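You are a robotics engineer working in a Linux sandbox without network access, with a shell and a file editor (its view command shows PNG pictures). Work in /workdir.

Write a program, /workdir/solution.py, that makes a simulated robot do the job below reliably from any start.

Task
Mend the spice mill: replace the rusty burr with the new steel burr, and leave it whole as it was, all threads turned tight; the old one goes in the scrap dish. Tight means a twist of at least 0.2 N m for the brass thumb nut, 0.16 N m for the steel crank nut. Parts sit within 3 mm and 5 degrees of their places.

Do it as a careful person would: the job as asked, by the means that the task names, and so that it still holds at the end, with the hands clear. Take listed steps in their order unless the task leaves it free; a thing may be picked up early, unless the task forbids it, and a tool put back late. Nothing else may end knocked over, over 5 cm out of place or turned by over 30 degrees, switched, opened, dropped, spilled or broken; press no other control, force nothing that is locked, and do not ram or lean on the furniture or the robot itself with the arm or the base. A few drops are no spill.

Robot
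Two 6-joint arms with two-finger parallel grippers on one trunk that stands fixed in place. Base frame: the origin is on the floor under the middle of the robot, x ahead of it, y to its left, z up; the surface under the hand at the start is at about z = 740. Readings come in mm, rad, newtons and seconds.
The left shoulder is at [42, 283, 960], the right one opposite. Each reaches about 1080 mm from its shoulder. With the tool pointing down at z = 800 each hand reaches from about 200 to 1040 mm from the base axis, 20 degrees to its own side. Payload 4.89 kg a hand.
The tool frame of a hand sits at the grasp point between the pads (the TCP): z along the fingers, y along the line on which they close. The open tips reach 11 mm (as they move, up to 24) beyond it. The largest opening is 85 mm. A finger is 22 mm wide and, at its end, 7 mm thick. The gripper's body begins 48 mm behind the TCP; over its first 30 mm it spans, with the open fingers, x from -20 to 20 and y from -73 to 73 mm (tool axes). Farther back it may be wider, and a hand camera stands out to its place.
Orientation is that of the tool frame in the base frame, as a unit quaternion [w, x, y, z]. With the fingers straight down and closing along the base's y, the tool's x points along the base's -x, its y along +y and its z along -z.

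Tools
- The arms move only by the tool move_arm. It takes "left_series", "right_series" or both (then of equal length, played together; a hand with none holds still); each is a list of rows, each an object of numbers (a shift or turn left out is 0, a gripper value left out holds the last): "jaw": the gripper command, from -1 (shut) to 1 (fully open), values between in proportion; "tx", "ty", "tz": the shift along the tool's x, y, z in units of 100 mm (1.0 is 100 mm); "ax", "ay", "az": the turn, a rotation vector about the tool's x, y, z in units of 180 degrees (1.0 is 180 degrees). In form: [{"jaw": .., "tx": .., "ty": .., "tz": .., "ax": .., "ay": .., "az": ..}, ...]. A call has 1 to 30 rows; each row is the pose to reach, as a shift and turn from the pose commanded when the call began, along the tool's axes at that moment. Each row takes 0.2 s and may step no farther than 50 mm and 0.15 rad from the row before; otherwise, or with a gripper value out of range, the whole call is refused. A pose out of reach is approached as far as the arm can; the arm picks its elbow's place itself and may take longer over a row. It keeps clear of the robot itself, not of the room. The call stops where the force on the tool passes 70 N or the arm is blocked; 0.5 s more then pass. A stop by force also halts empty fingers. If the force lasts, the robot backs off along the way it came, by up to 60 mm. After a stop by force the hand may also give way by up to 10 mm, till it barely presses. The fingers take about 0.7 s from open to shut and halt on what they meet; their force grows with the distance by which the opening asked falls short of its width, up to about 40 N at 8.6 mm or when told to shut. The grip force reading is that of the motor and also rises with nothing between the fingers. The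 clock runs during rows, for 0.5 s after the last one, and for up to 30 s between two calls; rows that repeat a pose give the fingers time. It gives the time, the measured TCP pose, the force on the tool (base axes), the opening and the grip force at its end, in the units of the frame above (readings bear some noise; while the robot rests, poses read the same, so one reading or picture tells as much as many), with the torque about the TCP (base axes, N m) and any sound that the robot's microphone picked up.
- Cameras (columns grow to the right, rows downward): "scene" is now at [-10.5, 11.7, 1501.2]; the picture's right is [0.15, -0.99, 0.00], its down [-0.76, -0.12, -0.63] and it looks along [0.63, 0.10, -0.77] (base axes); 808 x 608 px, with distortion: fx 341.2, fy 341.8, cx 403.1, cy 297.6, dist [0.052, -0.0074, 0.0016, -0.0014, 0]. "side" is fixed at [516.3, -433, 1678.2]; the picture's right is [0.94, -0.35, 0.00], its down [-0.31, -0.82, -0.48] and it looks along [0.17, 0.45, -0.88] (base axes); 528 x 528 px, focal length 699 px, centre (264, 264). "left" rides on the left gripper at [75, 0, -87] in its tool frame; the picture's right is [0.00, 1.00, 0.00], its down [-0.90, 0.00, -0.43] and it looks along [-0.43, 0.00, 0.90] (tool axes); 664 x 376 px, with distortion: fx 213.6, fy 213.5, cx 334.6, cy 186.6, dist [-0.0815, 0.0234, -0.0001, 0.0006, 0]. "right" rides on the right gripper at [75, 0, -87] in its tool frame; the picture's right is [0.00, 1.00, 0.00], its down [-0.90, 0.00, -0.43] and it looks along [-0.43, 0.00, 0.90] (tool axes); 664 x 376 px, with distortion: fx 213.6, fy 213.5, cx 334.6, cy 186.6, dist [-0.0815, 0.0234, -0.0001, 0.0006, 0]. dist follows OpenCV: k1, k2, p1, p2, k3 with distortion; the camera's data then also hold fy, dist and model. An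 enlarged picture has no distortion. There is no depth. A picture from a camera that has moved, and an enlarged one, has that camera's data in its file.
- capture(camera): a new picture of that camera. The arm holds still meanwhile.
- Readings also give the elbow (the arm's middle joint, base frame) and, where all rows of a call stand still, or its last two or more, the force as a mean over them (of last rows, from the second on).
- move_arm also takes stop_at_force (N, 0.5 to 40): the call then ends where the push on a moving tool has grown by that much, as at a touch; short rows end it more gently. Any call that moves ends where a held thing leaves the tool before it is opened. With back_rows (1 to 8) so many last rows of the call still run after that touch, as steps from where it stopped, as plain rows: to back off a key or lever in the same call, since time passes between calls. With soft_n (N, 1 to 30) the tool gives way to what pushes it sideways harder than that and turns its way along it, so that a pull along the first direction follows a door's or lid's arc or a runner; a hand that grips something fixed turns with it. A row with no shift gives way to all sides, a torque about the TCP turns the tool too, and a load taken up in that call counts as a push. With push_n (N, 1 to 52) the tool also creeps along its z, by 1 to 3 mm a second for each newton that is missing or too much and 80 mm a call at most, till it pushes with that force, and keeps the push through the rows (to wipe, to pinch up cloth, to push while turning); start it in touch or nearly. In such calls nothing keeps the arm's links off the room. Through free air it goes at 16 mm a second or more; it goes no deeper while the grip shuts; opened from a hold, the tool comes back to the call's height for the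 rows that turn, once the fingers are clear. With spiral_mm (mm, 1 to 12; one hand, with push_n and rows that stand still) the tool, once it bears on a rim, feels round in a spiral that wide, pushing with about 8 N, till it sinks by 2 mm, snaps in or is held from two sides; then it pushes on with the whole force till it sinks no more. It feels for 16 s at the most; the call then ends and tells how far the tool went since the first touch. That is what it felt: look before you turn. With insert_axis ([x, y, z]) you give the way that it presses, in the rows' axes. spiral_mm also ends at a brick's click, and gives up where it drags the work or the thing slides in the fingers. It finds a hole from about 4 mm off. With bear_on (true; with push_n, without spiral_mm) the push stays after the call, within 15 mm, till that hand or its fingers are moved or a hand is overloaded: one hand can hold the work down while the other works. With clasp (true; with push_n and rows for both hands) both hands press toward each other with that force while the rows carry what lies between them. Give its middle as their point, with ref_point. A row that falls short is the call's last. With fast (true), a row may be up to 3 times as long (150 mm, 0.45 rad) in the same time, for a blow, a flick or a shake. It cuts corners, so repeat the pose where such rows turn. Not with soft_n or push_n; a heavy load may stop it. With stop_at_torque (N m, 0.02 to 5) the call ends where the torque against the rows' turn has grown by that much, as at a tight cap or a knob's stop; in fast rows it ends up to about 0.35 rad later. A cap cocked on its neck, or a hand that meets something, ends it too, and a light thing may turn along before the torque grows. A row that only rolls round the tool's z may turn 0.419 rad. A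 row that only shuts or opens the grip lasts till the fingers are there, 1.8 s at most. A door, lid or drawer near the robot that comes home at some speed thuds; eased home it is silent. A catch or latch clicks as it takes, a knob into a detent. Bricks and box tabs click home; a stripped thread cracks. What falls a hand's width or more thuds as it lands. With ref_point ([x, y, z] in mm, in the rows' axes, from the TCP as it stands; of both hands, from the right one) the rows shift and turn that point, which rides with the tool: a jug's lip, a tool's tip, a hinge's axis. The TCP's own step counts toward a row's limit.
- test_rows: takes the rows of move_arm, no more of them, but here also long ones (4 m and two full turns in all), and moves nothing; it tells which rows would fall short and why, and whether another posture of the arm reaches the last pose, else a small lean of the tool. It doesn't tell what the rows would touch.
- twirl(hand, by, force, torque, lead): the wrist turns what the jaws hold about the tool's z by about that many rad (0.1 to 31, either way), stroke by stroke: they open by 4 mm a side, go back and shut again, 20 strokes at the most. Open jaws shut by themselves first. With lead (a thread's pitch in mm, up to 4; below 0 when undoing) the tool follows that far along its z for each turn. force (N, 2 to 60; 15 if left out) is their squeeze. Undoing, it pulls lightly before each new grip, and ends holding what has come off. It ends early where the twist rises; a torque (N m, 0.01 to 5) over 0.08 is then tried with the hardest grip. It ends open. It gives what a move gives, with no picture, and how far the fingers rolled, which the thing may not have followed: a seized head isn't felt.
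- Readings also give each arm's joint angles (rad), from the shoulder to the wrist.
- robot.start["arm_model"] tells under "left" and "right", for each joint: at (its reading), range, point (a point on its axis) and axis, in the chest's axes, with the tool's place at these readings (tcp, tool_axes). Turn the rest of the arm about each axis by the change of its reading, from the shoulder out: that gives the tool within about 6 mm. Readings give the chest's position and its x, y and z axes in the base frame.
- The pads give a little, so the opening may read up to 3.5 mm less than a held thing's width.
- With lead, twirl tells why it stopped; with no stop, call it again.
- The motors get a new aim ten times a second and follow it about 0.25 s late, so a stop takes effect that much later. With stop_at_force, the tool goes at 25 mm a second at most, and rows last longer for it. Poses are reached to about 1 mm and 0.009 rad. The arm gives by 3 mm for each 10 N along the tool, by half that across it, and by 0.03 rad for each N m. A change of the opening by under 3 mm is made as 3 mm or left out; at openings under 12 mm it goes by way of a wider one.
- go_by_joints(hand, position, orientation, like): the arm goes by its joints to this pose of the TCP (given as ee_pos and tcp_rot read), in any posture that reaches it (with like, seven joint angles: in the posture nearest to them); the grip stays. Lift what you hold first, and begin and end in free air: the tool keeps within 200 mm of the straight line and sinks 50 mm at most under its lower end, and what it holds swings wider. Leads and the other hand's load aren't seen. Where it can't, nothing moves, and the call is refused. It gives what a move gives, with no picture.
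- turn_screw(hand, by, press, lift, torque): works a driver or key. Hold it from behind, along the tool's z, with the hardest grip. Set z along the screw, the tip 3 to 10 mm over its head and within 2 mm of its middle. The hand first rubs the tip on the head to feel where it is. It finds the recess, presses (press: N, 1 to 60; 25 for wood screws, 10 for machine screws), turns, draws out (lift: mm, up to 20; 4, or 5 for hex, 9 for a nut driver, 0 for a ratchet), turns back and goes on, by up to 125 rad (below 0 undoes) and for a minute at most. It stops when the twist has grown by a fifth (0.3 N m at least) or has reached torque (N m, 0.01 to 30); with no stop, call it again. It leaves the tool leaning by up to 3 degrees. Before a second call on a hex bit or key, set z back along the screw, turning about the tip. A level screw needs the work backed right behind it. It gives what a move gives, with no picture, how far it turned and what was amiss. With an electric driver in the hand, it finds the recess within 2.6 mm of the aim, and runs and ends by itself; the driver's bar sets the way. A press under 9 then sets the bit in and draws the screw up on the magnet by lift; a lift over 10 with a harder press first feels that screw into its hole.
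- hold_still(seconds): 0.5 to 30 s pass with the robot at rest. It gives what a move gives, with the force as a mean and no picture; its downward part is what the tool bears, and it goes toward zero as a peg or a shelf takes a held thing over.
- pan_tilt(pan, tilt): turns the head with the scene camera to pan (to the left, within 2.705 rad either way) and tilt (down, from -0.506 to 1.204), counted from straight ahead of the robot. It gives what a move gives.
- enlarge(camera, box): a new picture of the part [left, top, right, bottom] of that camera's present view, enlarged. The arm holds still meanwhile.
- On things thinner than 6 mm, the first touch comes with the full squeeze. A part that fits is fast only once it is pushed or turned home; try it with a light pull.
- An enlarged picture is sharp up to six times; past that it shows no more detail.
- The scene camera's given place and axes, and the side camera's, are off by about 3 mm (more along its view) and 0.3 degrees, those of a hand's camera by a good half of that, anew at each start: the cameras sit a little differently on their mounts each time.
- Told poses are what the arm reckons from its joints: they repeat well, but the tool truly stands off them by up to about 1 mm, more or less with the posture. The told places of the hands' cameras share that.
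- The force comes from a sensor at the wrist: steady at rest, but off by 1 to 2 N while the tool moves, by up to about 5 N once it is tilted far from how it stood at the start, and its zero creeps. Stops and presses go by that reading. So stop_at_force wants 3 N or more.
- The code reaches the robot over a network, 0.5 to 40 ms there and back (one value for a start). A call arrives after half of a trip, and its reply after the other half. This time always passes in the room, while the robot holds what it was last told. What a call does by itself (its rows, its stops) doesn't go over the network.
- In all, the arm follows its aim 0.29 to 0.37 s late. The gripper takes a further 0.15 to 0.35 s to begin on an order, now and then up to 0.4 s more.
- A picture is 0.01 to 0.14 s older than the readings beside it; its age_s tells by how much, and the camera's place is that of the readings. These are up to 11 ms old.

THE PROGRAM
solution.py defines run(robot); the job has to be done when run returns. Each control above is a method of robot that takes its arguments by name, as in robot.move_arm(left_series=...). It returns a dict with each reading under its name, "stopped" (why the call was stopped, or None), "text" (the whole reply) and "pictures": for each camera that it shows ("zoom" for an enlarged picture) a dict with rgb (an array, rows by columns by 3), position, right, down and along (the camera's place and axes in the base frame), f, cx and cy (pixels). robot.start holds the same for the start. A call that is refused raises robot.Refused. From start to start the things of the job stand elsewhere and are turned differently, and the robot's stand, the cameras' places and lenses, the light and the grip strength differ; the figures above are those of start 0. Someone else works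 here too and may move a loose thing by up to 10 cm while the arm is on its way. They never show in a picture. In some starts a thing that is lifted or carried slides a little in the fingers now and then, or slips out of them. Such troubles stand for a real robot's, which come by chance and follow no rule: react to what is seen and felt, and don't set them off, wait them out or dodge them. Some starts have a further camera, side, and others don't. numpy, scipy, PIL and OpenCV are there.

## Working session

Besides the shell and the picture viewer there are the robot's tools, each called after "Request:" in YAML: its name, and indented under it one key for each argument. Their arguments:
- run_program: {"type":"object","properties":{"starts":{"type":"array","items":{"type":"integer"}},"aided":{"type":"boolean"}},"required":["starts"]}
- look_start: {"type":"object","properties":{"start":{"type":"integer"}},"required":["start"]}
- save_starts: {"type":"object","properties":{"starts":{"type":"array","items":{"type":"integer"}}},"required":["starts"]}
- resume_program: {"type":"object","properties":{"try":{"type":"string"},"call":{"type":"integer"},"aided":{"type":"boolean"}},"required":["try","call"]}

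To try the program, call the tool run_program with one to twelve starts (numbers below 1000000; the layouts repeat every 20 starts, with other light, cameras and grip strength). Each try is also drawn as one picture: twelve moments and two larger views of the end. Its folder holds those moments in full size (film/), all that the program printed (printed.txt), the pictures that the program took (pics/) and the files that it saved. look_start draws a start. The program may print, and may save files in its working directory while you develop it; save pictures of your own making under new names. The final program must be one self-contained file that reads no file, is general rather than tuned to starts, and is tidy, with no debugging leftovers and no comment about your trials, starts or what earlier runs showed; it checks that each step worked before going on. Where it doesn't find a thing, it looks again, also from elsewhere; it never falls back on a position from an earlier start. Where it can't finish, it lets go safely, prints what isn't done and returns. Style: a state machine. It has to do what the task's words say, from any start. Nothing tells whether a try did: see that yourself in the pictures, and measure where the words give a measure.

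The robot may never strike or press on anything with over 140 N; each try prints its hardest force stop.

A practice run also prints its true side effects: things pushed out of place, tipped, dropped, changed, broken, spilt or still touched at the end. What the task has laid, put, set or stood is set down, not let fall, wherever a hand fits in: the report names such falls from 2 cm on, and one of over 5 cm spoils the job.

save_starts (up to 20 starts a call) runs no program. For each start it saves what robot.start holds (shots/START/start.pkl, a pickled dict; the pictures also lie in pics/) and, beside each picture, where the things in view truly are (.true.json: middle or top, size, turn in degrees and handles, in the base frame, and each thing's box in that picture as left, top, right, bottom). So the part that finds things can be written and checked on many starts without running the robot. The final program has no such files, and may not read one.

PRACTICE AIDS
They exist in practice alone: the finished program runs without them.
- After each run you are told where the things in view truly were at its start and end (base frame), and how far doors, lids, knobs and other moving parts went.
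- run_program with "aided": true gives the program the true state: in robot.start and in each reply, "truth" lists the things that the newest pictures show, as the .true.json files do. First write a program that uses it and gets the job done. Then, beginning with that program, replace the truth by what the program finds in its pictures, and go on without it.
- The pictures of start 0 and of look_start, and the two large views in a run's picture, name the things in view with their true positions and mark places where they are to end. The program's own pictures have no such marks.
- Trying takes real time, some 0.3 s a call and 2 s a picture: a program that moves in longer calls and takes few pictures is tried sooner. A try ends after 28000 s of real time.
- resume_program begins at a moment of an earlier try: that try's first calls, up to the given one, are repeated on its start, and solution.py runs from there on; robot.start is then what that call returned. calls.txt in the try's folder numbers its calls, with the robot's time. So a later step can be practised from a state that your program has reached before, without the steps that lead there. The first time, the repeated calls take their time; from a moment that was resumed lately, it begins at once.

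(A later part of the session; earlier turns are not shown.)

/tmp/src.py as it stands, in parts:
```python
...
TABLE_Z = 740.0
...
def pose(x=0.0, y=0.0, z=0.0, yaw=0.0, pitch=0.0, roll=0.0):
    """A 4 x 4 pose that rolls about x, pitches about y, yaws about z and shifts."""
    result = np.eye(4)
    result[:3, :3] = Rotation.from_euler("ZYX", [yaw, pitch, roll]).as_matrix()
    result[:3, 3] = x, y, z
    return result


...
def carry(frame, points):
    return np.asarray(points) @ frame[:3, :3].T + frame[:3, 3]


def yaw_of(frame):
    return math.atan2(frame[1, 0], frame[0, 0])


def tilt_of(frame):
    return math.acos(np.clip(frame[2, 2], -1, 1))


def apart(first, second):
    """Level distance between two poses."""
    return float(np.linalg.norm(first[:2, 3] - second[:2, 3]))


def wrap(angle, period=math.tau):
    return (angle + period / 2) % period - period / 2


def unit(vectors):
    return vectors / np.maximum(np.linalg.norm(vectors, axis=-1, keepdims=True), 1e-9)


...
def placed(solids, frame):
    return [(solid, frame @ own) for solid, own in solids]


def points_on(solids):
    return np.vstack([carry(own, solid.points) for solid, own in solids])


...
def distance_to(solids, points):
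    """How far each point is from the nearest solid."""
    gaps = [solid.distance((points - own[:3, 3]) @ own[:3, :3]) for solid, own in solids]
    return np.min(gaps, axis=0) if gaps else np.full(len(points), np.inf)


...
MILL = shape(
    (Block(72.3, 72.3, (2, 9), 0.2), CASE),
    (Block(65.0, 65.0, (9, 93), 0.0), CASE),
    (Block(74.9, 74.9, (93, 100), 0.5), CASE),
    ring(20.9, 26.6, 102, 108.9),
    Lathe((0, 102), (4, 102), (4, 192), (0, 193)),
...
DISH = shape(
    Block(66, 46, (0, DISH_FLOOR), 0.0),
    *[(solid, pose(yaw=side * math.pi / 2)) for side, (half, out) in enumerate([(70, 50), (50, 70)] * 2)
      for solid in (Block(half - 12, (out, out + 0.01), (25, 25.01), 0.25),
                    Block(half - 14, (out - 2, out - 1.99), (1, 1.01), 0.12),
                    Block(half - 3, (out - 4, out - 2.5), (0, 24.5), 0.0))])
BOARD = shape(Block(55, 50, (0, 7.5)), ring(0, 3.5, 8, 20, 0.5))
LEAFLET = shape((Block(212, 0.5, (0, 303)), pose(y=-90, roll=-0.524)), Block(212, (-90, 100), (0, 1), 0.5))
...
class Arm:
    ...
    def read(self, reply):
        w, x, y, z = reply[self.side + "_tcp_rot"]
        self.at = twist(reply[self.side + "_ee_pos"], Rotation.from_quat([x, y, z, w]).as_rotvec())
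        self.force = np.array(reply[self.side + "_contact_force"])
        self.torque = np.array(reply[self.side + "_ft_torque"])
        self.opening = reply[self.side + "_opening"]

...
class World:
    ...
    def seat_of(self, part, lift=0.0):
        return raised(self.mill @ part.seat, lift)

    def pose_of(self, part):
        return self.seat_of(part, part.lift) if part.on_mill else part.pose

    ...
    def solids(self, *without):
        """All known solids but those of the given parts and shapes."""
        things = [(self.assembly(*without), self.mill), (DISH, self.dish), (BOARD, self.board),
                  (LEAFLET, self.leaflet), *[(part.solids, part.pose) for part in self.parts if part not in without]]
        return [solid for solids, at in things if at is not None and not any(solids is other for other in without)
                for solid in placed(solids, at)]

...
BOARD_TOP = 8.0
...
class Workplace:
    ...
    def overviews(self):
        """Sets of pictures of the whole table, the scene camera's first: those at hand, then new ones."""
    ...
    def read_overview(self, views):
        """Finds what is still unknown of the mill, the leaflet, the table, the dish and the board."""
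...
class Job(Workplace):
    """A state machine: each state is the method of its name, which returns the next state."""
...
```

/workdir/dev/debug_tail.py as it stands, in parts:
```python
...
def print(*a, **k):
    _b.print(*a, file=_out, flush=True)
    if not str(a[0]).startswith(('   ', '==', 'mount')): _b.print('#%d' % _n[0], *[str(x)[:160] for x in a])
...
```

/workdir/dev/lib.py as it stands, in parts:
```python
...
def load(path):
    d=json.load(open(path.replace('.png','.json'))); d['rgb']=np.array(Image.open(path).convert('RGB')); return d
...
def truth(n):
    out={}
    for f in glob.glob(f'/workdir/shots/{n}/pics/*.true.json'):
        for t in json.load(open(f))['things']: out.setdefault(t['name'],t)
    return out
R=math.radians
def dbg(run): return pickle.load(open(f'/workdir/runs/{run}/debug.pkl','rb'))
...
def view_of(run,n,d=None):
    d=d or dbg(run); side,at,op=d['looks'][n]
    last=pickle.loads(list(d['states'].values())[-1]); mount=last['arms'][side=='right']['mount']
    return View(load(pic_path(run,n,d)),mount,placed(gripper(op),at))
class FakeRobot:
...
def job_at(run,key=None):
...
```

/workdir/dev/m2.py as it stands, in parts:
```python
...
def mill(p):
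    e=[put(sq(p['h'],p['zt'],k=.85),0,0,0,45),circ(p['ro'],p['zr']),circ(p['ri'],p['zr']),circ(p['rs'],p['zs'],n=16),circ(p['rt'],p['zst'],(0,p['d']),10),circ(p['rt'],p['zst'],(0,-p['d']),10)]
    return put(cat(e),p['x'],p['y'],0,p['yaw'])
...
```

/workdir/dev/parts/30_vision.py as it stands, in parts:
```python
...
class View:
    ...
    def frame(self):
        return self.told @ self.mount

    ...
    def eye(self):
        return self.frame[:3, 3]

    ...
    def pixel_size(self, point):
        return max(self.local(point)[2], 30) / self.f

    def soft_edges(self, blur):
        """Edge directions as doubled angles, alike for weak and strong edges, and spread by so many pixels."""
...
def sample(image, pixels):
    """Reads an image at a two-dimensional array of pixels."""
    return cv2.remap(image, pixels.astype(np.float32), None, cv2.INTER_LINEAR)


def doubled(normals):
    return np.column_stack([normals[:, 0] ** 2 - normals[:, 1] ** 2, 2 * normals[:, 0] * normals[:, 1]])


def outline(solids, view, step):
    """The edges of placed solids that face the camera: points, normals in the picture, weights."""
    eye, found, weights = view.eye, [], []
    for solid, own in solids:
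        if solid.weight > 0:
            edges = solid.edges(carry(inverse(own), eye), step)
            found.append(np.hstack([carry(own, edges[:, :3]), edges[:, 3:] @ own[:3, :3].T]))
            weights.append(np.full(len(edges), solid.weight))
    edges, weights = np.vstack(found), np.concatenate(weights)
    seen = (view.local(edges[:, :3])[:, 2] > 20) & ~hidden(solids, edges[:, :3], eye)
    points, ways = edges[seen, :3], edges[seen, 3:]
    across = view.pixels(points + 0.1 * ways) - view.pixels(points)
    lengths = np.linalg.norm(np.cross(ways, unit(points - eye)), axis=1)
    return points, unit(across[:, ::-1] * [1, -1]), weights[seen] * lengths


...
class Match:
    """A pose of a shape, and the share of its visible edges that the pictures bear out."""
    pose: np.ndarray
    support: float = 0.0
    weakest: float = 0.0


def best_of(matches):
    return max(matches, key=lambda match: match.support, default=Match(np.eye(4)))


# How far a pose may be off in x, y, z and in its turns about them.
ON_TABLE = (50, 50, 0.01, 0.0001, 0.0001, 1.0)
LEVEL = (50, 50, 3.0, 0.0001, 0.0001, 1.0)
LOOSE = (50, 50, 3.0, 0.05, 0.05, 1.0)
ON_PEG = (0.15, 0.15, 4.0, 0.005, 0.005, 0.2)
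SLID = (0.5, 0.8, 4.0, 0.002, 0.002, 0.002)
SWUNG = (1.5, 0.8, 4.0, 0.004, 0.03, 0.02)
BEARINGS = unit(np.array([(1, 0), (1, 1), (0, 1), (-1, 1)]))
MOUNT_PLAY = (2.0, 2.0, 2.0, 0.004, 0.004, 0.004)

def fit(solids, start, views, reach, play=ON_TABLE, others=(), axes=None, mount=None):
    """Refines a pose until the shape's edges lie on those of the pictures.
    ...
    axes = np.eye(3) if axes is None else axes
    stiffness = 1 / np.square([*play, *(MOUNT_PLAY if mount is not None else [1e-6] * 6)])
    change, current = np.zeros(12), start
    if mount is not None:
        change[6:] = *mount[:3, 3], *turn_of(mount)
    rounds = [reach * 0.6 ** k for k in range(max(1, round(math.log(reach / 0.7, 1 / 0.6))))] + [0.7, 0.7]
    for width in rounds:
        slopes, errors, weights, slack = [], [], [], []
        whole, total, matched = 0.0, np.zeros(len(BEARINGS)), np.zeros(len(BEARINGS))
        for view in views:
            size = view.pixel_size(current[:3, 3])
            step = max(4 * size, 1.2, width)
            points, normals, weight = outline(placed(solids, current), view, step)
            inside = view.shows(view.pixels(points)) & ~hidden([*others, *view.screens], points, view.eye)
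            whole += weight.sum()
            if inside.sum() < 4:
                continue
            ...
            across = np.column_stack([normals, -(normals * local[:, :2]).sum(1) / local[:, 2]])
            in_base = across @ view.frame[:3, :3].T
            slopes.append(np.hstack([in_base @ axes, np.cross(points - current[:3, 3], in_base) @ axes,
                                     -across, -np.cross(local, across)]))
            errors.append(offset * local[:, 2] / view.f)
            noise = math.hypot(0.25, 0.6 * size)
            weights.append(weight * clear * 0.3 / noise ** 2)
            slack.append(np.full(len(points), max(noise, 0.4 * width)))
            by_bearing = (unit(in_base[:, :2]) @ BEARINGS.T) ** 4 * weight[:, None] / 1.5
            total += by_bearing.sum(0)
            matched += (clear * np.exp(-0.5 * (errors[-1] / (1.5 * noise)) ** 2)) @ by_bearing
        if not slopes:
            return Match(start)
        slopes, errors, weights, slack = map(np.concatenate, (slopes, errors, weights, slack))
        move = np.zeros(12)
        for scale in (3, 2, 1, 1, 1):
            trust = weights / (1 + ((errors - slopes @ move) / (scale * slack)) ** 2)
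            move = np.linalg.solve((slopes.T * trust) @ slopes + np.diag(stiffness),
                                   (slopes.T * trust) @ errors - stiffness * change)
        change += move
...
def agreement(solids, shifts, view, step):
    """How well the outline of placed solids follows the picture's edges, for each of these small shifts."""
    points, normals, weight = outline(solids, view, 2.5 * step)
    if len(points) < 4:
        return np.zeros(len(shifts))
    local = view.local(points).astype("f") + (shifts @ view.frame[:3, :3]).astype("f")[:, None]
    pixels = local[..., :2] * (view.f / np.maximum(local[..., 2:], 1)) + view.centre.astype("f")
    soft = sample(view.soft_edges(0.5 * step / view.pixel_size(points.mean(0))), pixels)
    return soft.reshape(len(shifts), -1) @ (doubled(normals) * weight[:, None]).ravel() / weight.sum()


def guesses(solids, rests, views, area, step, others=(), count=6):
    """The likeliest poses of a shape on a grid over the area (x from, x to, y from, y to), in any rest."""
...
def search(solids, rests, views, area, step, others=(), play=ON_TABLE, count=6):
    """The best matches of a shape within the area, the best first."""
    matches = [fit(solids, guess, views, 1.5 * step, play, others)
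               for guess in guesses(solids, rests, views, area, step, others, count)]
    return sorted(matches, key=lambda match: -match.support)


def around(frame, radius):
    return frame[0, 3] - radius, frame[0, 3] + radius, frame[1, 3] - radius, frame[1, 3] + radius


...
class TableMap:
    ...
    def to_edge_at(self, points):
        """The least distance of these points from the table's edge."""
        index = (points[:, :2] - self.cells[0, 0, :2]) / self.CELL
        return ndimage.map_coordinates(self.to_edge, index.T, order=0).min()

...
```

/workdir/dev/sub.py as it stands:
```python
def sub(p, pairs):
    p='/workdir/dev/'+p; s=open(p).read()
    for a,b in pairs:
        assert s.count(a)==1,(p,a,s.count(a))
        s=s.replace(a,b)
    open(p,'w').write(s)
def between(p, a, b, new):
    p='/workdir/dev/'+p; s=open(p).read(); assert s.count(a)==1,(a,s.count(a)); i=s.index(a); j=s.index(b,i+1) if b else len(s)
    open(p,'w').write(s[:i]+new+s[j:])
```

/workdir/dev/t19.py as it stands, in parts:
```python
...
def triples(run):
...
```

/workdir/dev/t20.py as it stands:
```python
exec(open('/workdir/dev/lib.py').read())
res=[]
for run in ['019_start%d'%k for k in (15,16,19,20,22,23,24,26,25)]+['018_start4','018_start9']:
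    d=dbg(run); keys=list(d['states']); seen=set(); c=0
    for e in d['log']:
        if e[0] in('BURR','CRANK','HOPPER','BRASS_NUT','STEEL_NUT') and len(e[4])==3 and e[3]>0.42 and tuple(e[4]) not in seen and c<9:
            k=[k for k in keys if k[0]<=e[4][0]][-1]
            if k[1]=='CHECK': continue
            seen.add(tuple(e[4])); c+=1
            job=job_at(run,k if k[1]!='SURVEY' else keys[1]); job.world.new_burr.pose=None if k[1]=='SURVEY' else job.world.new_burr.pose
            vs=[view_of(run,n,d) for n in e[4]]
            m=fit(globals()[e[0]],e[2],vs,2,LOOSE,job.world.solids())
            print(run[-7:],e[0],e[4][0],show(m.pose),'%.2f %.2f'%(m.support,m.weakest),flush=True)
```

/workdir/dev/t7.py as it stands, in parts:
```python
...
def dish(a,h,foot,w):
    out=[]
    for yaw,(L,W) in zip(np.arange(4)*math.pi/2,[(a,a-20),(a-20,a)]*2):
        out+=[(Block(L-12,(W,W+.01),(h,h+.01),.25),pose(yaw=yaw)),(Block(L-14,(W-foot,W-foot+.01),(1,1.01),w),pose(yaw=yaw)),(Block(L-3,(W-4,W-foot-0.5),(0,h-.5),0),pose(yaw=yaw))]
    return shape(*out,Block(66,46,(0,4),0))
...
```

```bash
cd /workdir; sed -i "s/k=\[k for k in keys if k\[0\]<=e\[4\]\[0\]\]\[-1\]/k=([k for k in keys if k[0]<=e[4][0]] or keys[:1])[-1]/" dev/t20.py; python3 - <<'E'
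import pickle
d=pickle.load(open('/workdir/runs/019_start15/debug.pkl','rb'))
print(list(d['states'])[:6]); print([ (e[0],e[4]) for e in d['log'][:8]])
E
time python3 dev/t20.py 2>&1 | tail -70
```

```text
[(0, 'SURVEY'), (25, 'NEXT_STEP'), (25, 'APPROACH'), (30, 'UNSCREW'), (48, 'SET_DOWN'), (55, 'NEXT_STEP')]
[('CRANK', [-1, -1, -1]), ('CRANK', [-1, -1, -1]), ('CRANK', [-1, -1, -1]), ('MILL', [5, 7, 9, 11]), ('CRANK', [5, 7, 9, 11]), ('CRANK', [5, 7, 9, 11]), ('CRANK', [5, 7, 9, 11]), ('BURR', [20, 23, 25])]
Traceback (most recent call last):
  File "/workdir/dev/t20.py", line 11, in <module>
    vs=[view_of(run,n,d) for n in e[4]]
        ~~~~~~~^^^^^^^^^
  File "<string>", line 42, in view_of
KeyError: -1
real	0m0.636s
user	0m0.676s
sys	0m0.074s
```

```bash
cd /workdir; sed -i "s/and len(e\[4\])==3 and/and len(e[4])==3 and e[4][0]>0 and/" dev/t20.py; time python3 dev/t20.py 2>&1 | tail -70
```

```text
start15 BURR 20 (720.3 295.9 754.9 yaw 82.0 tilt 96.0) 0.76 0.73
start15 BURR 166 (720.3 295.3 758.5 yaw 78.3 tilt 97.9) 0.73 0.72
start15 BURR 191 (711.3 169.0 758.7 yaw 97.7 tilt 97.9) 0.78 0.77
start16 BURR 20 (617.9 262.1 745.3 yaw 33.3 tilt 17.3) 0.82 0.78
start19 BURR 20 (564.1 323.0 739.8 yaw -13.5 tilt 0.0) 0.77 0.76
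start19 BRASS_NUT 262 (733.0 288.1 755.4 yaw -178.0 tilt 93.4) 0.45 0.06
start19 BRASS_NUT 268 (716.5 291.8 756.7 yaw -178.2 tilt 87.1) 0.47 0.08
start19 BRASS_NUT 287 (706.3 -59.4 751.6 yaw 177.5 tilt 98.0) 0.48 0.06
start19 BRASS_NUT 436 (376.2 348.7 744.9 yaw 145.2 tilt 97.5) 0.47 0.13
start20 BURR 20 (572.4 326.4 739.5 yaw -26.8 tilt 0.2) 0.82 0.81
start20 BRASS_NUT 250 (756.3 157.2 748.5 yaw -157.4 tilt 93.7) 0.56 0.16
start20 BRASS_NUT 256 (741.8 150.4 748.0 yaw -158.1 tilt 86.0) 0.55 0.17
start20 BRASS_NUT 276 (744.3 143.9 747.4 yaw -157.1 tilt 86.9) 0.55 0.16
start20 BRASS_NUT 282 (754.8 119.9 749.8 yaw -1.2 tilt 86.6) 0.42 0.08
start20 BRASS_NUT 312 (869.1 -166.9 749.2 yaw -163.8 tilt 110.2) 0.57 0.13
start20 BRASS_NUT 352 (869.7 -171.1 750.9 yaw -163.6 tilt 110.0) 0.59 0.11
start20 BRASS_NUT 392 (868.4 -162.1 747.4 yaw -165.2 tilt 110.6) 0.48 0.07
start20 BRASS_NUT 432 (856.8 -179.0 745.4 yaw -163.9 tilt 70.2) 0.59 0.10
start22 BURR 20 (546.8 339.9 747.5 yaw -26.5 tilt 0.2) 0.82 0.81
start22 HOPPER 180 (351.2 514.6 739.8 yaw 76.6 tilt 0.2) 0.71 0.70
start22 CRANK 299 (455.1 -251.2 739.5 yaw 168.3 tilt 1.0) 0.81 0.79
start23 BURR 19 (667.4 515.5 747.4 yaw -11.0 tilt 0.1) 0.81 0.77
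start23 BRASS_NUT 208 (789.4 497.1 740.2 yaw -7.7 tilt 1.9) 0.74 0.71
start23 BRASS_NUT 248 (737.0 450.6 745.0 yaw -172.2 tilt 93.4) 0.47 0.03
start23 BRASS_NUT 254 (720.6 450.9 744.5 yaw -172.1 tilt 86.8) 0.47 0.02
start23 BRASS_NUT 273 (823.5 230.8 749.4 yaw 165.7 tilt 92.2) 0.56 0.04
start23 BRASS_NUT 295 (817.1 379.7 750.3 yaw -6.3 tilt 91.2) 0.45 0.07
start23 BRASS_NUT 316 (807.9 237.2 748.9 yaw -178.7 tilt 87.7) 0.54 0.07
start23 BRASS_NUT 332 (815.9 130.8 756.3 yaw 174.4 tilt 94.7) 0.45 0.03
start23 BRASS_NUT 338 (800.2 131.3 753.4 yaw 173.9 tilt 86.4) 0.47 0.04
start24 BURR 20 (679.8 407.2 747.3 yaw 20.8 tilt 0.2) 0.83 0.81
start24 CRANK 196 (790.5 -84.9 751.2 yaw 118.8 tilt 86.3) 0.43 0.08
start24 CRANK 202 (752.4 -15.9 755.7 yaw -61.0 tilt 88.6) 0.44 0.07
start24 CRANK 534 (686.7 -106.0 751.2 yaw 118.9 tilt 80.0) 0.46 0.15
start24 CRANK 540 (702.7 -133.1 758.4 yaw 119.1 tilt 88.4) 0.43 0.14
start24 CRANK 559 (685.0 -106.2 762.1 yaw 117.7 tilt 87.4) 0.50 0.13
start24 CRANK 565 (700.6 -132.7 759.7 yaw 118.9 tilt 88.9) 0.46 0.11
start24 CRANK 571 (668.5 -74.5 757.7 yaw -61.0 tilt 86.9) 0.50 0.12
start24 CRANK 705 (575.5 167.7 747.3 yaw 173.3 tilt 62.7) 0.42 0.13
start26 BURR 20 (669.2 360.6 758.1 yaw 54.2 tilt 97.8) 0.80 0.78
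start26 BURR 177 (448.4 379.3 759.1 yaw -68.7 tilt 97.9) 0.47 0.31
start26 BURR 202 (447.9 379.3 758.3 yaw -18.0 tilt 97.9) 0.75 0.72
start25 BURR 20 (688.1 291.6 744.0 yaw 50.0 tilt 16.6) 0.73 0.72
_start4 BURR 20 (678.5 408.2 747.0 yaw 21.4 tilt 0.1) 0.77 0.76
_start9 BURR 20 (609.1 369.9 739.6 yaw -11.6 tilt 0.0) 0.78 0.76
real	0m11.489s
user	0m11.063s
sys	0m0.468s
```

```bash
cd /workdir; cat > dev/t21.py <<'E'
exec(open('/workdir/dev/t19.py').read().split("if __name__")[0])
MODE=[0]
def agreement(solids, shifts, view, step):
    points, normals, weight = outline(solids, view, 2.5 * step)
    if len(points) < 4:
        return np.zeros(len(shifts))
    local = view.local(points).astype("f") + (shifts @ view.frame[:3, :3]).astype("f")[:, None]
    pixels = local[..., :2] * (view.f / np.maximum(local[..., 2:], 1)) + view.centre.astype("f")
    soft = sample(view.soft_edges(0.5 * step / view.pixel_size(points.mean(0))), pixels)
    along = (soft*doubled(normals)).sum(2)
    if MODE[0]==0: return along@weight/weight.sum()
    by=(normals@BEARINGS.T)**4*weight[:,None]
    sh=along@by/by.sum(0)
    if MODE[0]==1: return sh.min(1)
    if MODE[0]==2: return sh.mean(1)
    if MODE[0]==3: return (sh.mean(1)+sh.min(1))/2
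cases=[('019_start19',227,1,(573,80)),('019_start23',216,1,(836,578)),('019_start20',243,1,(785,-8)),('019_start22',173,4,(351,514)),('019_start15',159,6,(720,295))]
for run,n,pi,xy in cases:
    d,T=triples(run); s,p=[t for t in T if t[1][0]==n][0]; job=job_at(run,s); part=job.part
    vs=[view_of(run,k,d) for k in p]; c=d['looks'][p[0]][1]
    for mode in range(4):
        MODE[0]=mode; t=time.time()
        rests = part.rests(TABLE_Z) + part.rests(TABLE_Z + BOARD_TOP, upright_only=True)
        G=guesses(part.solids,rests,vs,around(c,200),4+part.radius/40,job.world.solids(),10)
        t1=time.time()-t
        ms=[fit(part.solids,g,vs,1.5*(4+part.radius/40),LOOSE,job.world.solids()) for g in G]
        print(run,part.name,mode,'%.0fs'%t1,' '.join('%s%.2f/%.2f'%('*' if np.hypot(*(m.pose[:2,3]-xy))<15 else '',m.support,m.weakest) for m in ms),flush=True)
E
python3 dev/t21.py
```

```text
019_start19 brass thumb nut 0 2s 0.46/0.06 0.44/0.04 0.49/0.05 0.44/0.05 0.48/0.08 0.49/0.07 0.54/0.10 0.58/0.10 0.47/0.09 0.49/0.09
019_start19 brass thumb nut 1 2s *0.81/0.80 *0.79/0.78 0.54/0.52 *0.35/0.33 0.51/0.46 0.43/0.42 *0.40/0.39 0.22/0.21 0.26/0.25 0.28/0.27
019_start19 brass thumb nut 2 2s *0.81/0.80 0.54/0.52 *0.79/0.78 *0.35/0.33 0.51/0.46 0.47/0.05 0.48/0.06 0.43/0.42 0.30/0.02 0.24/0.01
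019_start19 brass thumb nut 3 2s *0.81/0.80 *0.79/0.78 0.54/0.52 *0.35/0.33 0.51/0.46 0.43/0.42 *0.33/0.31 0.26/0.25 0.22/0.21 0.32/0.11
019_start23 brass thumb nut 0 2s 0.49/0.02 0.43/0.02 0.46/0.01 0.46/0.02 0.64/0.04 0.62/0.03 0.63/0.10 0.60/0.05 0.61/0.05 *0.74/0.71
019_start23 brass thumb nut 1 2s *0.74/0.71 *0.69/0.68 *0.43/0.41 *0.42/0.40 0.27/0.19 0.33/0.28 0.42/0.32 0.47/0.43 0.45/0.39 0.45/0.39
019_start23 brass thumb nut 2 2s *0.74/0.71 *0.43/0.41 *0.45/0.42 0.42/0.02 0.43/0.03 0.42/0.32 0.47/0.43 *0.42/0.40 0.39/0.30 0.43/0.34
019_start23 brass thumb nut 3 2s *0.74/0.71 *0.43/0.41 *0.45/0.42 *0.42/0.40 0.42/0.32 0.47/0.43 0.27/0.19 0.33/0.28 0.38/0.28 0.43/0.33
019_start20 brass thumb nut 0 2s 0.44/0.05 0.43/0.12 0.38/0.01 0.34/0.02 0.45/0.01 0.45/0.01 0.32/0.04 0.33/0.04 0.54/0.27 0.55/0.27
019_start20 brass thumb nut 1 2s *0.64/0.59 *0.62/0.57 *0.62/0.60 *0.63/0.58 0.16/0.15 0.16/0.14 0.19/0.13 0.27/0.23 0.53/0.46 0.11/0.07
019_start20 brass thumb nut 2 2s *0.62/0.60 *0.63/0.60 *0.64/0.59 0.43/0.08 0.47/0.09 *0.63/0.58 0.47/0.31 0.47/0.33 0.33/0.13 0.38/0.15
019_start20 brass thumb nut 3 2s *0.62/0.60 *0.63/0.60 *0.64/0.59 *0.63/0.58 0.27/0.23 0.16/0.15 0.16/0.14 0.23/0.18 0.24/0.18 0.53/0.46
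019_start22 hopper 0 51s *0.68/0.65 *0.68/0.65 *0.48/0.41 0.29/0.18 0.24/0.17 0.26/0.17 0.22/0.20 0.28/0.22 0.21/0.18 0.25/0.23
019_start22 hopper 1 50s *0.68/0.65 *0.68/0.65 *0.48/0.41 0.21/0.18 0.28/0.22 0.23/0.20 0.21/0.13 0.25/0.24 0.21/0.19 0.14/0.11
019_start22 hopper 2 54s *0.68/0.65 *0.68/0.65 *0.48/0.41 0.28/0.22 0.22/0.20 0.22/0.18 0.23/0.20 0.20/0.19 0.24/0.17 0.21/0.20
019_start22 hopper 3 48s *0.68/0.65 *0.68/0.65 *0.48/0.41 0.28/0.22 0.27/0.21 0.23/0.20 0.21/0.18 0.21/0.13 0.20/0.19 0.21/0.20
019_start15 steel burr 0 8s *0.59/0.57 *0.49/0.45 *0.49/0.45 0.39/0.34 0.39/0.33 0.36/0.31 0.35/0.19 0.33/0.21 *0.48/0.43 0.31/0.27
019_start15 steel burr 1 8s *0.59/0.57 *0.49/0.45 0.32/0.30 *0.49/0.45 0.31/0.26 0.29/0.25 0.31/0.27 0.26/0.24 0.23/0.21 0.27/0.24
019_start15 steel burr 2 10s *0.59/0.57 *0.49/0.45 *0.49/0.45 0.39/0.34 0.39/0.33 0.36/0.31 0.35/0.19 0.33/0.21 0.31/0.26 0.31/0.27
019_start15 steel burr 3 8s *0.59/0.57 *0.49/0.45 *0.49/0.45 0.41/0.38 0.32/0.22 0.31/0.26 0.36/0.31 0.31/0.27 0.23/0.21 0.23/0.18
```

```bash
cd /workdir; for f in runs/01[6-9]_*/debug.txt; do grep -n "slipped" $f | head -3 | while IFS=: read n rest; do echo "--- $f: $rest"; head -n $n $f | grep "^==" | tail -1; head -n $((n-1)) $f | grep "^   #" | tail -2 | cut -c1-150; done; done; python3 - <<'E'
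exec(open('/workdir/dev/lib.py').read())
for r in sorted(glob.glob('runs/01[89]_*'),key=lambda r:int(r.split('start')[1])):
    r=r.split('/')[1]; j=job_at(r,list(dbg(r)['states'])[1]); w=j.world
    print(r,'mill',w.mill[:2,3].round(),'edge %.0f'%w.table.to_edge_at(w.mill[None,:3,3]),'crank %.0f'%math.degrees(yaw_of(w.seat_of(w.crank))),'leaf %.0f'%distance_to(placed(LEAFLET,w.leaflet),w.mill[None,:3,3])[0],'area',np.round(w.table.area))
E
```

```text
--- runs/017_start5/debug.txt: rusty burr: it slipped out of the fingers
== PICK rusty burr #143 365s cpu 84
   #145 367s l rows 1 {'stop_at_for': 8} (532.6 48.3 911.9 y-21.3 t0.2) w 0.07 F [ 0.3 -0.1 -2. ] Tz -0.02 op 18.7 
   #146 369s l rows 7  (532.1 48.5 1014.7 y-21.3 t0.2) w 0.07 F [-0.5  0.  -0.3] Tz -0.01 op 0.0 row 7 (left hand): the held thing left the tool; the 
--- runs/019_start20/debug.txt: brass thumb nut: it slipped out of the fingers
== FIT_IN brass thumb nut #238 561s cpu 93
   #237 560s l rows 1 {'stop_at_for': 8} (716.3 2.2 769.9 y-33.5 t0.2) w -0.19 F [ 0.2 -1.  -0.8] Tz 0.00 op 25.9 
   #239 563s l rows 13  (715.6 1.8 980.5 y-33.5 t0.3) w -0.19 F [ 0.3 -0.8  0.7] Tz -0.01 op 0.0 row 6 (left hand): the held thing left the tool; the 
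--- runs/019_start22/debug.txt: crank: it slipped out of the fingers
== FIT_IN crank #287 718s cpu 156
   #286 716s l rows 1 {'stop_at_for': 8} (437.7 -247.0 769.7 y-11.3 t0.1) w 0.68 F [-0.3  0.2 -1.1] Tz 0.02 op 30.8 
   #288 719s l rows 14  (437.7 -247.1 926.3 y-11.3 t0.2) w 0.68 F [-0.7  0.2  0.3] Tz 0.03 op 0.0 row 4 (left hand): the held thing left the tool; the
--- runs/019_start23/debug.txt: brass thumb nut: it slipped out of the fingers
== PICK brass thumb nut #194 456s cpu 92
   #196 459s l rows 1 {'stop_at_for': 8} (789.1 496.0 769.5 y11.6 t0.1) w -0.08 F [-0.9  0.3 -0.4] Tz -0.02 op 25.1 
   #197 461s l rows 3  (788.9 496.0 795.4 y11.6 t0.0) w -0.08 F [-0.9  0.2  0. ] Tz -0.02 op 0.0 row 3 (left hand): the held thing left the tool; the 
--- runs/019_start24/debug.txt: crank: it slipped out of the fingers
== PICK crank #58 167s cpu 80
   #60 170s l rows 1 {'stop_at_for': 8} (513.3 100.6 938.1 y32.9 t0.0) w 0.95 F [ 0.9  0.1 -0.9] Tz 0.00 op 30.8 
   #61 171s l rows 3  (513.0 100.5 974.2 y32.9 t0.1) w 0.94 F [ 0.5 -0.3  0.5] Tz -0.01 op 0.0 row 3 (left hand): the held thing left the tool; the co
018_start4 mill [512. 102.] edge 145 crank -147 leaf 339 area [ 365. 1185. -525.  840.]
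018_start8 mill [602. 232.] edge 330 crank -143 leaf 118 area [ 260. 1100. -490.  895.]
018_start9 mill [434.   6.] edge 210 crank -161 leaf 259 area [ 230. 1050. -630.  740.]
018_start10 mill [626. 114.] edge 305 crank 177 leaf 170 area [ 320. 1145. -525.  845.]
018_start11 mill [479.  -2.] edge 160 crank -161 leaf 284 area [ 325. 1145. -635.  735.]
018_start12 mill [428. 119.] edge 215 crank -142 leaf 266 area [ 220. 1050. -525.  850.]
018_start13 mill [367.  77.] edge 180 crank -171 leaf 258 area [ 190. 1000. -580.  785.]
018_start14 mill [362. 220.] edge 130 crank -128 leaf 342 area [ 190. 1110. -665.  825.]
019_start15 mill [506.   5.] edge 180 crank -148 leaf 278 area [ 330. 1155. -630.  750.]
019_start16 mill [513. -48.] edge 200 crank -116 leaf 259 area [ 320. 1140. -675.  680.]
019_start17 mill [426.  85.] edge 160 crank -129 leaf 294 area [ 260. 1085. -580.  775.]
019_start18 mill [483.  89.] edge 265 crank -121 leaf 197 area [ 220. 1040. -630.  735.]
019_start19 mill [434. 131.] edge 220 crank -129 leaf 272 area [ 215. 1035. -535.  830.]
019_start20 mill [528.  78.] edge 210 crank -155 leaf 224 area [ 325. 1145. -620.  750.]
019_start21 mill [552.   6.] edge 185 crank 169 leaf 273 area [ 370. 1185. -680.  685.]
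019_start22 mill [380.   7.] edge 155 crank -148 leaf 297 area [ 230. 1050. -620.  750.]
019_start23 mill [620. 241.] edge 308 crank -112 leaf 186 area [ 315. 1135. -480.  885.]
019_start24 mill [513. 101.] edge 155 crank -147 leaf 336 area [ 365. 1180. -525.  830.]
019_start25 mill [529.  49.] edge 210 crank -111 leaf 265 area [ 325. 1135. -625.  720.]
019_start26 mill [433.  54.] edge 160 crank -169 leaf 307 area [ 275. 1110. -580.  795.]
```

```bash
cd /workdir; ls dev/*.py | tr '\n' ' '; grep -l "read_overview" dev/*.py; cat $(grep -l "read_overview" dev/*.py | tail -1); python3 - <<'E'
import json,glob
print(json.dumps(json.load(open(glob.glob('/workdir/shots/5/pics/*scene.true.json')[0]))['things'])[:2500])
E
```

```text
dev/base.py dev/debug_tail.py dev/lib.py dev/m1.py dev/m2.py dev/m3.py dev/mos.py dev/stats.py dev/sub.py dev/t1.py dev/t10.py dev/t11.py dev/t12.py dev/t13.py dev/t14.py dev/t15.py dev/t16.py dev/t17.py dev/t18.py dev/t19.py dev/t2.py dev/t20.py dev/t21.py dev/t3.py dev/t4.py dev/t5.py dev/t6.py dev/t7.py dev/t8.py dev/t9.py dev/vis.py dev/t17.py
exec(open('/workdir/dev/lib.py').read())
for run in ['017_start1','017_start5','017_start6','017_start7']:
    d=dbg(run)
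    for k in d['states']:
        if k[1]=='ALIGN':
            job=job_at(run,k); n=[n for n in d['looks'] if n>k[0]][0]
            v=view_of(run,n,d); job.sight_mill([v]); t=time.time()
            off=job.seen_off_seat(job.part,[v]); print(run,job.part.name,n,show(off) if off is not None else None,'%.1fs'%(time.time()-t))
# dish/board colours with the mean over views
for n in range(20):
    st=pickle.load(open(f'shots/{n}/start.pkl','rb')); job=Job(FakeRobot(st)); views=next(job.overviews()); job.read_overview(views); w=job.world; t=truth(n)
    print(n,'dish',None if w.dish is None else w.dish[:2,3]-t['spice scrap']['top'][:2],'board',None if w.board is None else w.board[:2,3]-(t['spare part board']['centre'][:2] if 'spare part board' in t else 0), 'leaflet',w.leaflet is not None,flush=True)
[{"name": "wooden spice mill", "centre": [531.0, 49.0, 836.0], "size": [150.0, 150.0, 193.0], "yaw": -66.0, "tilt": 0, "foot_top_z": [740.0, 933.0], "box": [349, 267, 437, 358]}, {"name": "steel burr", "centre": [686.0, 282.0, 782.0], "size": [39.0, 39.0, 77.0], "yaw": -130.0, "tilt": 17, "foot_top_z": [738.0, 826.0], "box": [295, 251, 311, 278]}, {"name": "copper hopper", "centre": [531.0, 49.0, 873.0], "size": [186.0, 87.0, 63.0], "yaw": -21.0, "tilt": 0, "foot_top_z": [842.0, 905.0], "box": [367, 269, 412, 332]}, {"name": "mill crank", "centre": [517.0, 13.0, 925.0], "size": [108.0, 31.0, 36.0], "yaw": -111.0, "tilt": 2, "foot_top_z": [905.0, 945.0], "box": [382, 271, 434, 293]}, {"name": "brass thumb nut", "centre": [454.0, 79.0, 853.0], "size": [26.0, 26.0, 16.0], "yaw": -66.0, "tilt": 0, "foot_top_z": [845.0, 861.0], "box": [367, 316, 381, 329]}, {"name": "brass thumb nut", "centre": [607.0, 20.0, 853.0], "size": [26.0, 26.0, 16.0], "yaw": -66.0, "tilt": 0, "foot_top_z": [845.0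, 861.0], "box": [400, 263, 412, 274]}, {"name": "steel crank nut", "centre": [531.0, 49.0, 927.0], "size": [28.0, 28.0, 14.0], "yaw": -66.0, "tilt": 0, "foot_top_z": [920.0, 934.0], "box": [382, 263, 397, 277]}, {"name": "rusty burr", "centre": [531.0, 49.0, 880.0], "size": [39.0, 39.0, 77.0], "yaw": -111.0, "tilt": 0, "foot_top_z": [842.0, 919.0], "box": [386, 290, 400, 299]}, {"name": "spice scrap", "top": [649.0, -164.0, 744.0], "size": [134.0, 94.0], "yaw": -125.0}, {"name": "spare part board", "centre": [687.0, 358.0, 750.0], "size": [110.0, 100.0, 20.0], "yaw": -103.0, "tilt": 0, "foot_top_z": [740.0, 760.0], "box": [250, 255, 300, 291]}, {"name": "striped t-shirt", "centre": [724.0, 626.0, 771.0], "corners": [[821.0, 590.0, 757.0], [732.0, 738.0, 789.0], [626.0, 600.0, 753.0], [699.0, 512.0, 743.0]], "top_z": 836.0, "own_corners": [[758.0, 598.0, 742.0], [700.0, 609.0, 741.0], [638.0, 594.0, 741.0], [772.0, 663.0, 741.0]], "lies_open": 0.2, "neck": [660.0, 645.0, 759.0], "box": [128, 228, 224, 288]}, {"name": "scrap dish", "centre": [649.0, -164.0, 752.0], "size": [140.0, 100.0, 25.0], "yaw": -125.0, "tilt": 0, "foot_top_z": [740.0, 765.0], "box": [447, 261, 512, 311]}]
```

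```bash
cd /workdir; python3 - <<'E'
exec(open('/workdir/dev/sub.py').read())
sub('parts/30_vision.py',[
('''    """A pose of a shape, and the share of its visible edges that the pictures bear out."""
    pose: np.ndarray
    support: float = 0.0
    weakest: float = 0.0


def best_of(matches):
    return max(matches, key=lambda match: match.support, default=Match(np.eye(4)))
''','''    """A pose of a shape, and the share of its visible edges that the pictures bear out.

    `weakest` is that share among the edges of the worst bearing; a mere straight edge does badly in it.
    """
    pose: np.ndarray
    support: float = 0.0
    weakest: float = 0.0

    @property
    def merit(self):
        return self.support + self.weakest


def best_of(matches):
    return max(matches, key=lambda match: match.merit, default=Match(np.eye(4)))
'''),
('''BEARINGS = unit(np.array([(1, 0), (1, 1), (0, 1), (-1, 1)]))
''',''),
('''def outline(solids, view, step):''','''def by_bearing(normals, weights):
    """Shares out the weights of edges among four bearings."""
    bearings = unit(np.array([(1, 0), (1, 1), (0, 1), (-1, 1)]))
    return (unit(normals[:, :2]) @ bearings.T) ** 4 * weights[:, None] / 1.5 + 1e-9


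def outline(solids, view, step):'''),
("np.zeros(len(BEARINGS)), np.zeros(len(BEARINGS))","np.zeros(4), np.zeros(4)"),
('''            by_bearing = (unit(in_base[:, :2]) @ BEARINGS.T) ** 4 * weight[:, None] / 1.5
            total += by_bearing.sum(0)
            matched += (clear * np.exp(-0.5 * (errors[-1] / (1.5 * noise)) ** 2)) @ by_bearing
''','''            shared = by_bearing(in_base, weight)
            total += shared.sum(0)
            matched += (clear * np.exp(-0.5 * (errors[-1] / (1.5 * noise)) ** 2)) @ shared
'''),
('''    return soft.reshape(len(shifts), -1) @ (doubled(normals) * weight[:, None]).ravel() / weight.sum()
''','''    shared = by_bearing(normals, weight)
    shared = doubled(normals)[..., None] * (shared / shared.sum(0))[:, None]
    shares = soft.reshape(len(shifts), -1) @ shared.reshape(-1, 4).astype("f")
    return (shares.mean(1) + shares.min(1)) / 2
'''),
("key=lambda match: -match.support)","key=lambda match: -match.merit)"),
])
E
cat > dev/t22.py <<'E'
exec(open('/workdir/dev/lib.py').read())
_s=search
def search(solids,*a,**k):
    ms=_s(solids,*a,**k); sups.append(round(ms[0].support,2) if ms else None); return ms
for n in map(int,sys.argv[1:]):
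    sups=[]; t0=time.time()
    st=pickle.load(open(f'shots/{n}/start.pkl','rb')); job=Job(FakeRobot(st)); views=next(job.overviews()); job.read_overview(views); w=job.world; t=truth(n)
    print(n,'mill',(w.mill[:2,3]-t['wooden spice mill']['centre'][:2]).round(),'crank %.0f'%math.degrees(wrap(yaw_of(w.seat_of(w.crank))-R(t['mill crank']['yaw']))),'dish',None if w.dish is None else (w.dish[:2,3]-t['spice scrap']['top'][:2]).round(),'board',None if w.board is None else (w.board[:2,3]-(t['spare part board']['centre'][:2] if 'spare part board' in t else 0)).round(), 'leaflet',None if w.leaflet is None else w.leaflet[:2,3].round(),sups,'%.0fs'%(time.time()-t0),flush=True)
E
export OMP_NUM_THREADS=1 OPENBLAS_NUM_THREADS=1; (python3 dev/t22.py 0 1 2 3 4 5 6 7 8 9 > /tmp/a.txt &  python3 dev/t22.py 10 11 12 13 14 15 16 17 18 19 > /tmp/b.txt; wait); cat /tmp/a.txt /tmp/b.txt; for r in runs/018_start{4,8,9,10,11,12,13,14} runs/019_start{15,16,17,18,19}; do grep -m1 "search LEAF" $r/debug.txt | cut -c1-70; done
```

```text
0 mill [-0.  2.] crank -3 dish [-0.  1.] board [-1.  0.] leaflet [894.   6.] [np.float64(0.52), np.float64(0.53), np.float64(0.49), np.float64(0.55)] 44s
1 mill [2. 0.] crank -0 dish [2. 0.] board [0. 2.] leaflet [923.  44.] [np.float64(0.51), np.float64(0.65), np.float64(0.53), np.float64(0.55)] 43s
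2 mill [-1. -3.] crank -3 dish [-3. -2.] board [-0. -4.] leaflet [763.  52.] [np.float64(0.55), np.float64(0.73), np.float64(0.62), np.float64(0.52)] 42s
3 mill [1. 0.] crank -1 dish [ 1. -0.] board [-1. -0.] leaflet [900. 190.] [np.float64(0.48), np.float64(0.75), np.float64(0.54), np.float64(0.6)] 40s
4 mill [-0.  1.] crank -2 dish [-5.  7.] board [705. 443.] leaflet [935. 178.] [np.float64(0.5), np.float64(0.69), np.float64(0.52), np.float64(0.49)] 40s
5 mill [-0. -5.] crank -1 dish [-0. -6.] board [ 1. -4.] leaflet [890.  58.] [np.float64(0.55), np.float64(0.85), np.float64(0.59), np.float64(0.54)] 49s
6 mill [2. 0.] crank 3 dish [ 2. -0.] board [0. 3.] leaflet [840. 152.] [np.float64(0.48), np.float64(0.72), np.float64(0.59), np.float64(0.51)] 53s
7 mill [-2. -2.] crank 1 dish [-5. -2.] board [-3. -1.] leaflet [874. 114.] [np.float64(0.48), np.float64(0.49), np.float64(0.51), np.float64(0.54)] 54s
8 mill [-1.  2.] crank -1 dish [-2.  4.] board [-2.  2.] leaflet [809. 191.] [np.float64(0.49), np.float64(0.77), np.float64(0.47), np.float64(0.64)] 54s
9 mill [ 1. -1.] crank -7 dish [-1. -4.] board [ 1. -1.] leaflet [795.  32.] [np.float64(0.52), np.float64(0.68), np.float64(0.54), np.float64(0.53)] 54s
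10 mill [-1. -1.] crank -2 dish [-1.  2.] board [-2. -2.] leaflet [887.  88.] [np.float64(0.52), np.float64(0.71), np.float64(0.56), np.float64(0.62)] 43s
11 mill [-1.  0.] crank -0 dish [-0. -1.] board [624. 313.] leaflet [854.  -1.] [np.float64(0.53), np.float64(0.59), np.float64(0.54), np.float64(0.6)] 43s
12 mill [-0. -0.] crank -0 dish [ 0. -0.] board [-2. -1.] leaflet [791. 140.] [np.float64(0.55), np.float64(0.66), np.float64(0.61), np.float64(0.68)] 43s
13 mill [-0. -0.] crank -1 dish [2. 2.] board [ 0. -0.] leaflet [721. 109.] [np.float64(0.49), np.float64(0.62), np.float64(0.53), np.float64(0.59)] 42s
14 mill [ 0. -1.] crank 3 dish [0. 0.] board [527. 301.] leaflet [787. -42.] [np.float64(0.52), np.float64(0.72), np.float64(0.6), np.float64(0.58)] 47s
15 mill [-3. -0.] crank 2 dish [-5. -0.] board [-3.  1.] leaflet [871. -49.] [np.float64(0.53), np.float64(0.59), np.float64(0.56), np.float64(0.58)] 52s
16 mill [-2. -3.] crank -0 dish [-2. -0.] board [-1. -0.] leaflet [871.   3.] [np.float64(0.46), np.float64(0.73), np.float64(0.48), np.float64(0.51)] 52s
17 mill [ 1. -0.] crank -4 dish [0. 3.] board [-2. -4.] leaflet [833.  24.] [np.float64(0.48), np.float64(0.71), np.float64(0.5), np.float64(0.41)] 55s
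18 mill [ 1. -0.] crank -0 dish [0. 0.] board [-0.  0.] leaflet [772.  38.] [np.float64(0.57), np.float64(0.9), np.float64(0.6), np.float64(0.65)] 54s
19 mill [ 2. -2.] crank -1 dish [-1. -2.] board [ 8. -0.] leaflet [796. 105.] [np.float64(0.54), np.float64(0.74), np.float64(0.58), np.float64(0.39)] 50s
   search LEAFLET 4s ['(935.4 177.8 740.0 y-83.8 t0.0) 0.69', '(935.4 
   search LEAFLET 4s ['(809.3 191.1 740.0 y-91.1 t0.0) 0.77', '(809.3 
   search LEAFLET 4s ['(795.0 31.7 740.0 y-101.1 t0.0) 0.68', '(795.0 
   search LEAFLET 4s ['(887.1 87.8 740.0 y-89.1 t0.0) 0.71', '(887.1 8
   search LEAFLET 4s ['(854.5 -0.9 740.0 y-93.6 t0.0) 0.59', '(854.5 -
   search LEAFLET 4s ['(790.9 140.4 740.0 y-97.6 t0.0) 0.66', '(790.9 
   search LEAFLET 4s ['(720.8 109.5 740.0 y-73.4 t0.0) 0.62', '(720.9 
   search LEAFLET 5s ['(787.4 -42.4 740.0 y-90.8 t0.0) 0.72', '(787.4 
   search LEAFLET 4s ['(871.0 -48.6 740.0 y-99.8 t0.0) 0.59', '(871.0 
   search LEAFLET 4s ['(870.6 3.1 740.0 y-96.5 t0.0) 0.73', '(870.6 3.
   search LEAFLET 4s ['(832.6 24.2 740.0 y-77.6 t0.0) 0.71', '(832.6 2
   search LEAFLET 4s ['(771.8 38.3 740.0 y-88.9 t0.0) 0.90', '(771.8 3
   search LEAFLET 4s ['(795.7 105.0 740.0 y-94.7 t0.0) 0.74', '(795.7 
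```

```bash
cd /workdir; grep -n "merit\|by_bearing" dev/parts/*.py | head -20; cat > dev/t21.py <<'E'
exec(open('/workdir/dev/t19.py').read().split("if __name__")[0])
def near(job,at):
    w=job.world; c=carry(at,job.part.holds[0].centre)[None]
    th=[(p.name,placed(p.solids,w.pose_of(p))) for p in w.parts if p is not job.part and w.pose_of(p) is not None]+[(n,placed(s,a)) for n,s,a in (('mill',MILL,w.mill),('dish',DISH,w.dish),('board',BOARD,w.board),('leaf',LEAFLET,w.leaflet)) if a is not None]
    P=points_on(placed(job.part.solids,at))
    n,s=min(th,key=lambda t:distance_to(t[1],c)[0]); return '%s d%.0f share%.2f'%(n,distance_to(s,c)[0],(distance_to(s,P)<2.5).mean())
for run in sys.argv[1:]:
    d,T=triples(run); print(run,len(T))
    for s,p in T[:9]:
        job=job_at(run,s); part=job.part
        if part.radius>80: continue
        vs=[view_of(run,k,d) for k in p]; c=d['looks'][p[0]][1]
        rests = part.rests(TABLE_Z) + part.rests(TABLE_Z + BOARD_TOP, upright_only=True)
        ms=search(part.solids,rests,vs,around(c,170),4+part.radius/40,job.world.solids(),LOOSE,10)
        ms=[m for k,m in enumerate(ms) if m.weakest>0.3 and all(apart(m.pose,o.pose)>12 for o in ms[:k])]
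        print(' ',p[0],part.name,' | '.join('(%.0f %.0f t%.0f) %.2f/%.2f %s'%(*m.pose[:2,3],math.degrees(tilt_of(m.pose)),m.support,m.weakest,near(job,m.pose)) for m in ms),flush=True)
E
export OMP_NUM_THREADS=1 OPENBLAS_NUM_THREADS=1; (timeout 500 python3 dev/t21.py 019_start19 019_start23 019_start20 > /tmp/a.txt 2>&1 & timeout 300 python3 dev/t21.py 019_start24 > /tmp/b.txt 2>&1; wait); cat /tmp/a.txt /tmp/b.txt
```

```text
dev/parts/30_vision.py:71:def by_bearing(normals, weights):
dev/parts/30_vision.py:118:    def merit(self):
dev/parts/30_vision.py:123:    return max(matches, key=lambda match: match.merit, default=Match(np.eye(4)))
dev/parts/30_vision.py:170:            shared = by_bearing(in_base, weight)
dev/parts/30_vision.py:198:    shared = by_bearing(normals, weight)
dev/parts/30_vision.py:237:    return sorted(matches, key=lambda match: -match.merit)
019_start19 9
  227 brass thumb nut (574 81 t1) 0.82/0.81 dish d57 share0.00 | (625 226 t2) 0.54/0.53 steel crank nut d4 share0.84
  255 brass thumb nut (574 81 t1) 0.81/0.77 dish d57 share0.00 | (626 226 t1) 0.59/0.57 steel crank nut d4 share0.76 | (586 81 t88) 0.43/0.41 dish d57 share0.00
  280 brass thumb nut (573 81 t2) 0.78/0.76 dish d57 share0.00 | (551 -45 t90) 0.42/0.38 rusty burr d4 share0.42
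  305 brass thumb nut (406 401 t1) 0.45/0.41 crank d4 share0.19 | (383 386 t89) 0.42/0.38 crank d8 share0.21 | (397 378 t91) 0.43/0.32 crank d8 share0.22 | (392 396 t90) 0.36/0.33 crank d1 share0.42
  331 brass thumb nut 
  361 brass thumb nut (559 676 t93) 0.47/0.46 board d164 share0.00 | (547 665 t87) 0.46/0.45 board d164 share0.00 | (588 650 t89) 0.47/0.38 board d145 share0.00 | (572 651 t91) 0.47/0.39 board d145 share0.00
  396 brass thumb nut 
  423 brass thumb nut (404 423 t89) 0.51/0.39 crank d2 share0.37 | (401 409 t91) 0.39/0.33 crank d2 share0.41
  448 brass thumb nut (242 -353 t86) 0.33/0.31 dish d358 share0.00 | (226 -352 t94) 0.33/0.30 dish d358 share0.00
019_start23 24
  201 brass thumb nut (789 497 t0) 0.72/0.70 board d79 share0.00 | (694 511 t95) 0.46/0.44 board d2 share0.28 | (777 495 t88) 0.42/0.41 board d75 share0.00 | (710 514 t86) 0.41/0.36 board d3 share0.20 | (707 430 t95) 0.41/0.32 board d2 share0.34
  216 brass thumb nut (836 578 t2) 0.72/0.70 board d142 share0.00 | (694 511 t95) 0.47/0.43 board d2 share0.29 | (823 575 t86) 0.43/0.41 board d137 share0.00 | (706 430 t95) 0.43/0.34 board d2 share0.34 | (710 514 t85) 0.42/0.32 board d3 share0.20
  241 brass thumb nut (837 577 t2) 0.75/0.74 board d142 share0.00 | (658 724 t93) 0.49/0.48 board d200 share0.00 | (646 714 t88) 0.48/0.46 board d200 share0.00 | (688 697 t90) 0.50/0.36 board d174 share0.00 | (672 697 t91) 0.50/0.35 board d174 share0.00 | (694 512 t94) 0.43/0.40 board d2 share0.28 | (710 514 t87) 0.40/0.39 board d3 share0.23
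  266 brass thumb nut (724 431 t87) 0.42/0.37 board d6 share0.15 | (708 429 t93) 0.38/0.35 board d5 share0.15
  282 brass thumb nut 
  309 brass thumb nut (724 431 t88) 0.40/0.37 board d5 share0.18 | (708 429 t92) 0.39/0.36 board d4 share0.20 | (637 419 t91) 0.31/0.30 board d2 share0.49
  325 brass thumb nut 
  352 brass thumb nut (723 431 t88) 0.41/0.37 board d5 share0.20 | (707 429 t92) 0.40/0.36 board d4 share0.20
  374 brass thumb nut (698 197 t89) 0.49/0.47 mill d-1 share0.70 | (691 210 t90) 0.47/0.36 mill d1 share0.69
019_start20 11
  243 brass thumb nut (792 -2 t91) 0.63/0.58 leaf d14 share0.05 | (781 -14 t89) 0.62/0.57 leaf d14 share0.05 | (675 -151 t90) 0.36/0.35 rusty burr d3 share0.50
  269 brass thumb nut (792 -3 t87) 0.69/0.66 leaf d16 share0.00 | (779 -13 t93) 0.68/0.66 leaf d15 share0.01 | (732 275 t85) 0.46/0.36 board d5 share0.41 | (716 276 t95) 0.46/0.34 board d3 share0.42
  305 brass thumb nut (778 -14 t87) 0.54/0.45 leaf d17 share0.00 | (791 -3 t92) 0.53/0.38 leaf d16 share0.01
  320 brass thumb nut (794 -3 t92) 0.60/0.53 leaf d13 share0.06 | (779 -13 t88) 0.56/0.49 leaf d16 share0.00
  345 brass thumb nut (791 -3 t93) 0.54/0.47 leaf d15 share0.02 | (779 -14 t87) 0.52/0.48 leaf d16 share0.01
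  360 brass thumb nut (794 -3 t92) 0.61/0.53 leaf d13 share0.07 | (780 -10 t89) 0.61/0.50 leaf d14 share0.06
  385 brass thumb nut (779 -14 t87) 0.53/0.49 leaf d16 share0.01 | (791 -3 t93) 0.53/0.48 leaf d16 share0.02
  400 brass thumb nut (779 -10 t89) 0.61/0.58 leaf d14 share0.06 | (794 -3 t91) 0.61/0.57 leaf d14 share0.05
  425 brass thumb nut (791 -3 t92) 0.53/0.46 leaf d16 share0.01 | (778 -14 t88) 0.52/0.46 leaf d16 share0.00
019_start24 90
  65 crank 
  78 crank 
  103 crank 
  128 crank 
  154 crank (670 399 t2) 0.35/0.32 board d-0 share0.41
  189 crank 
```

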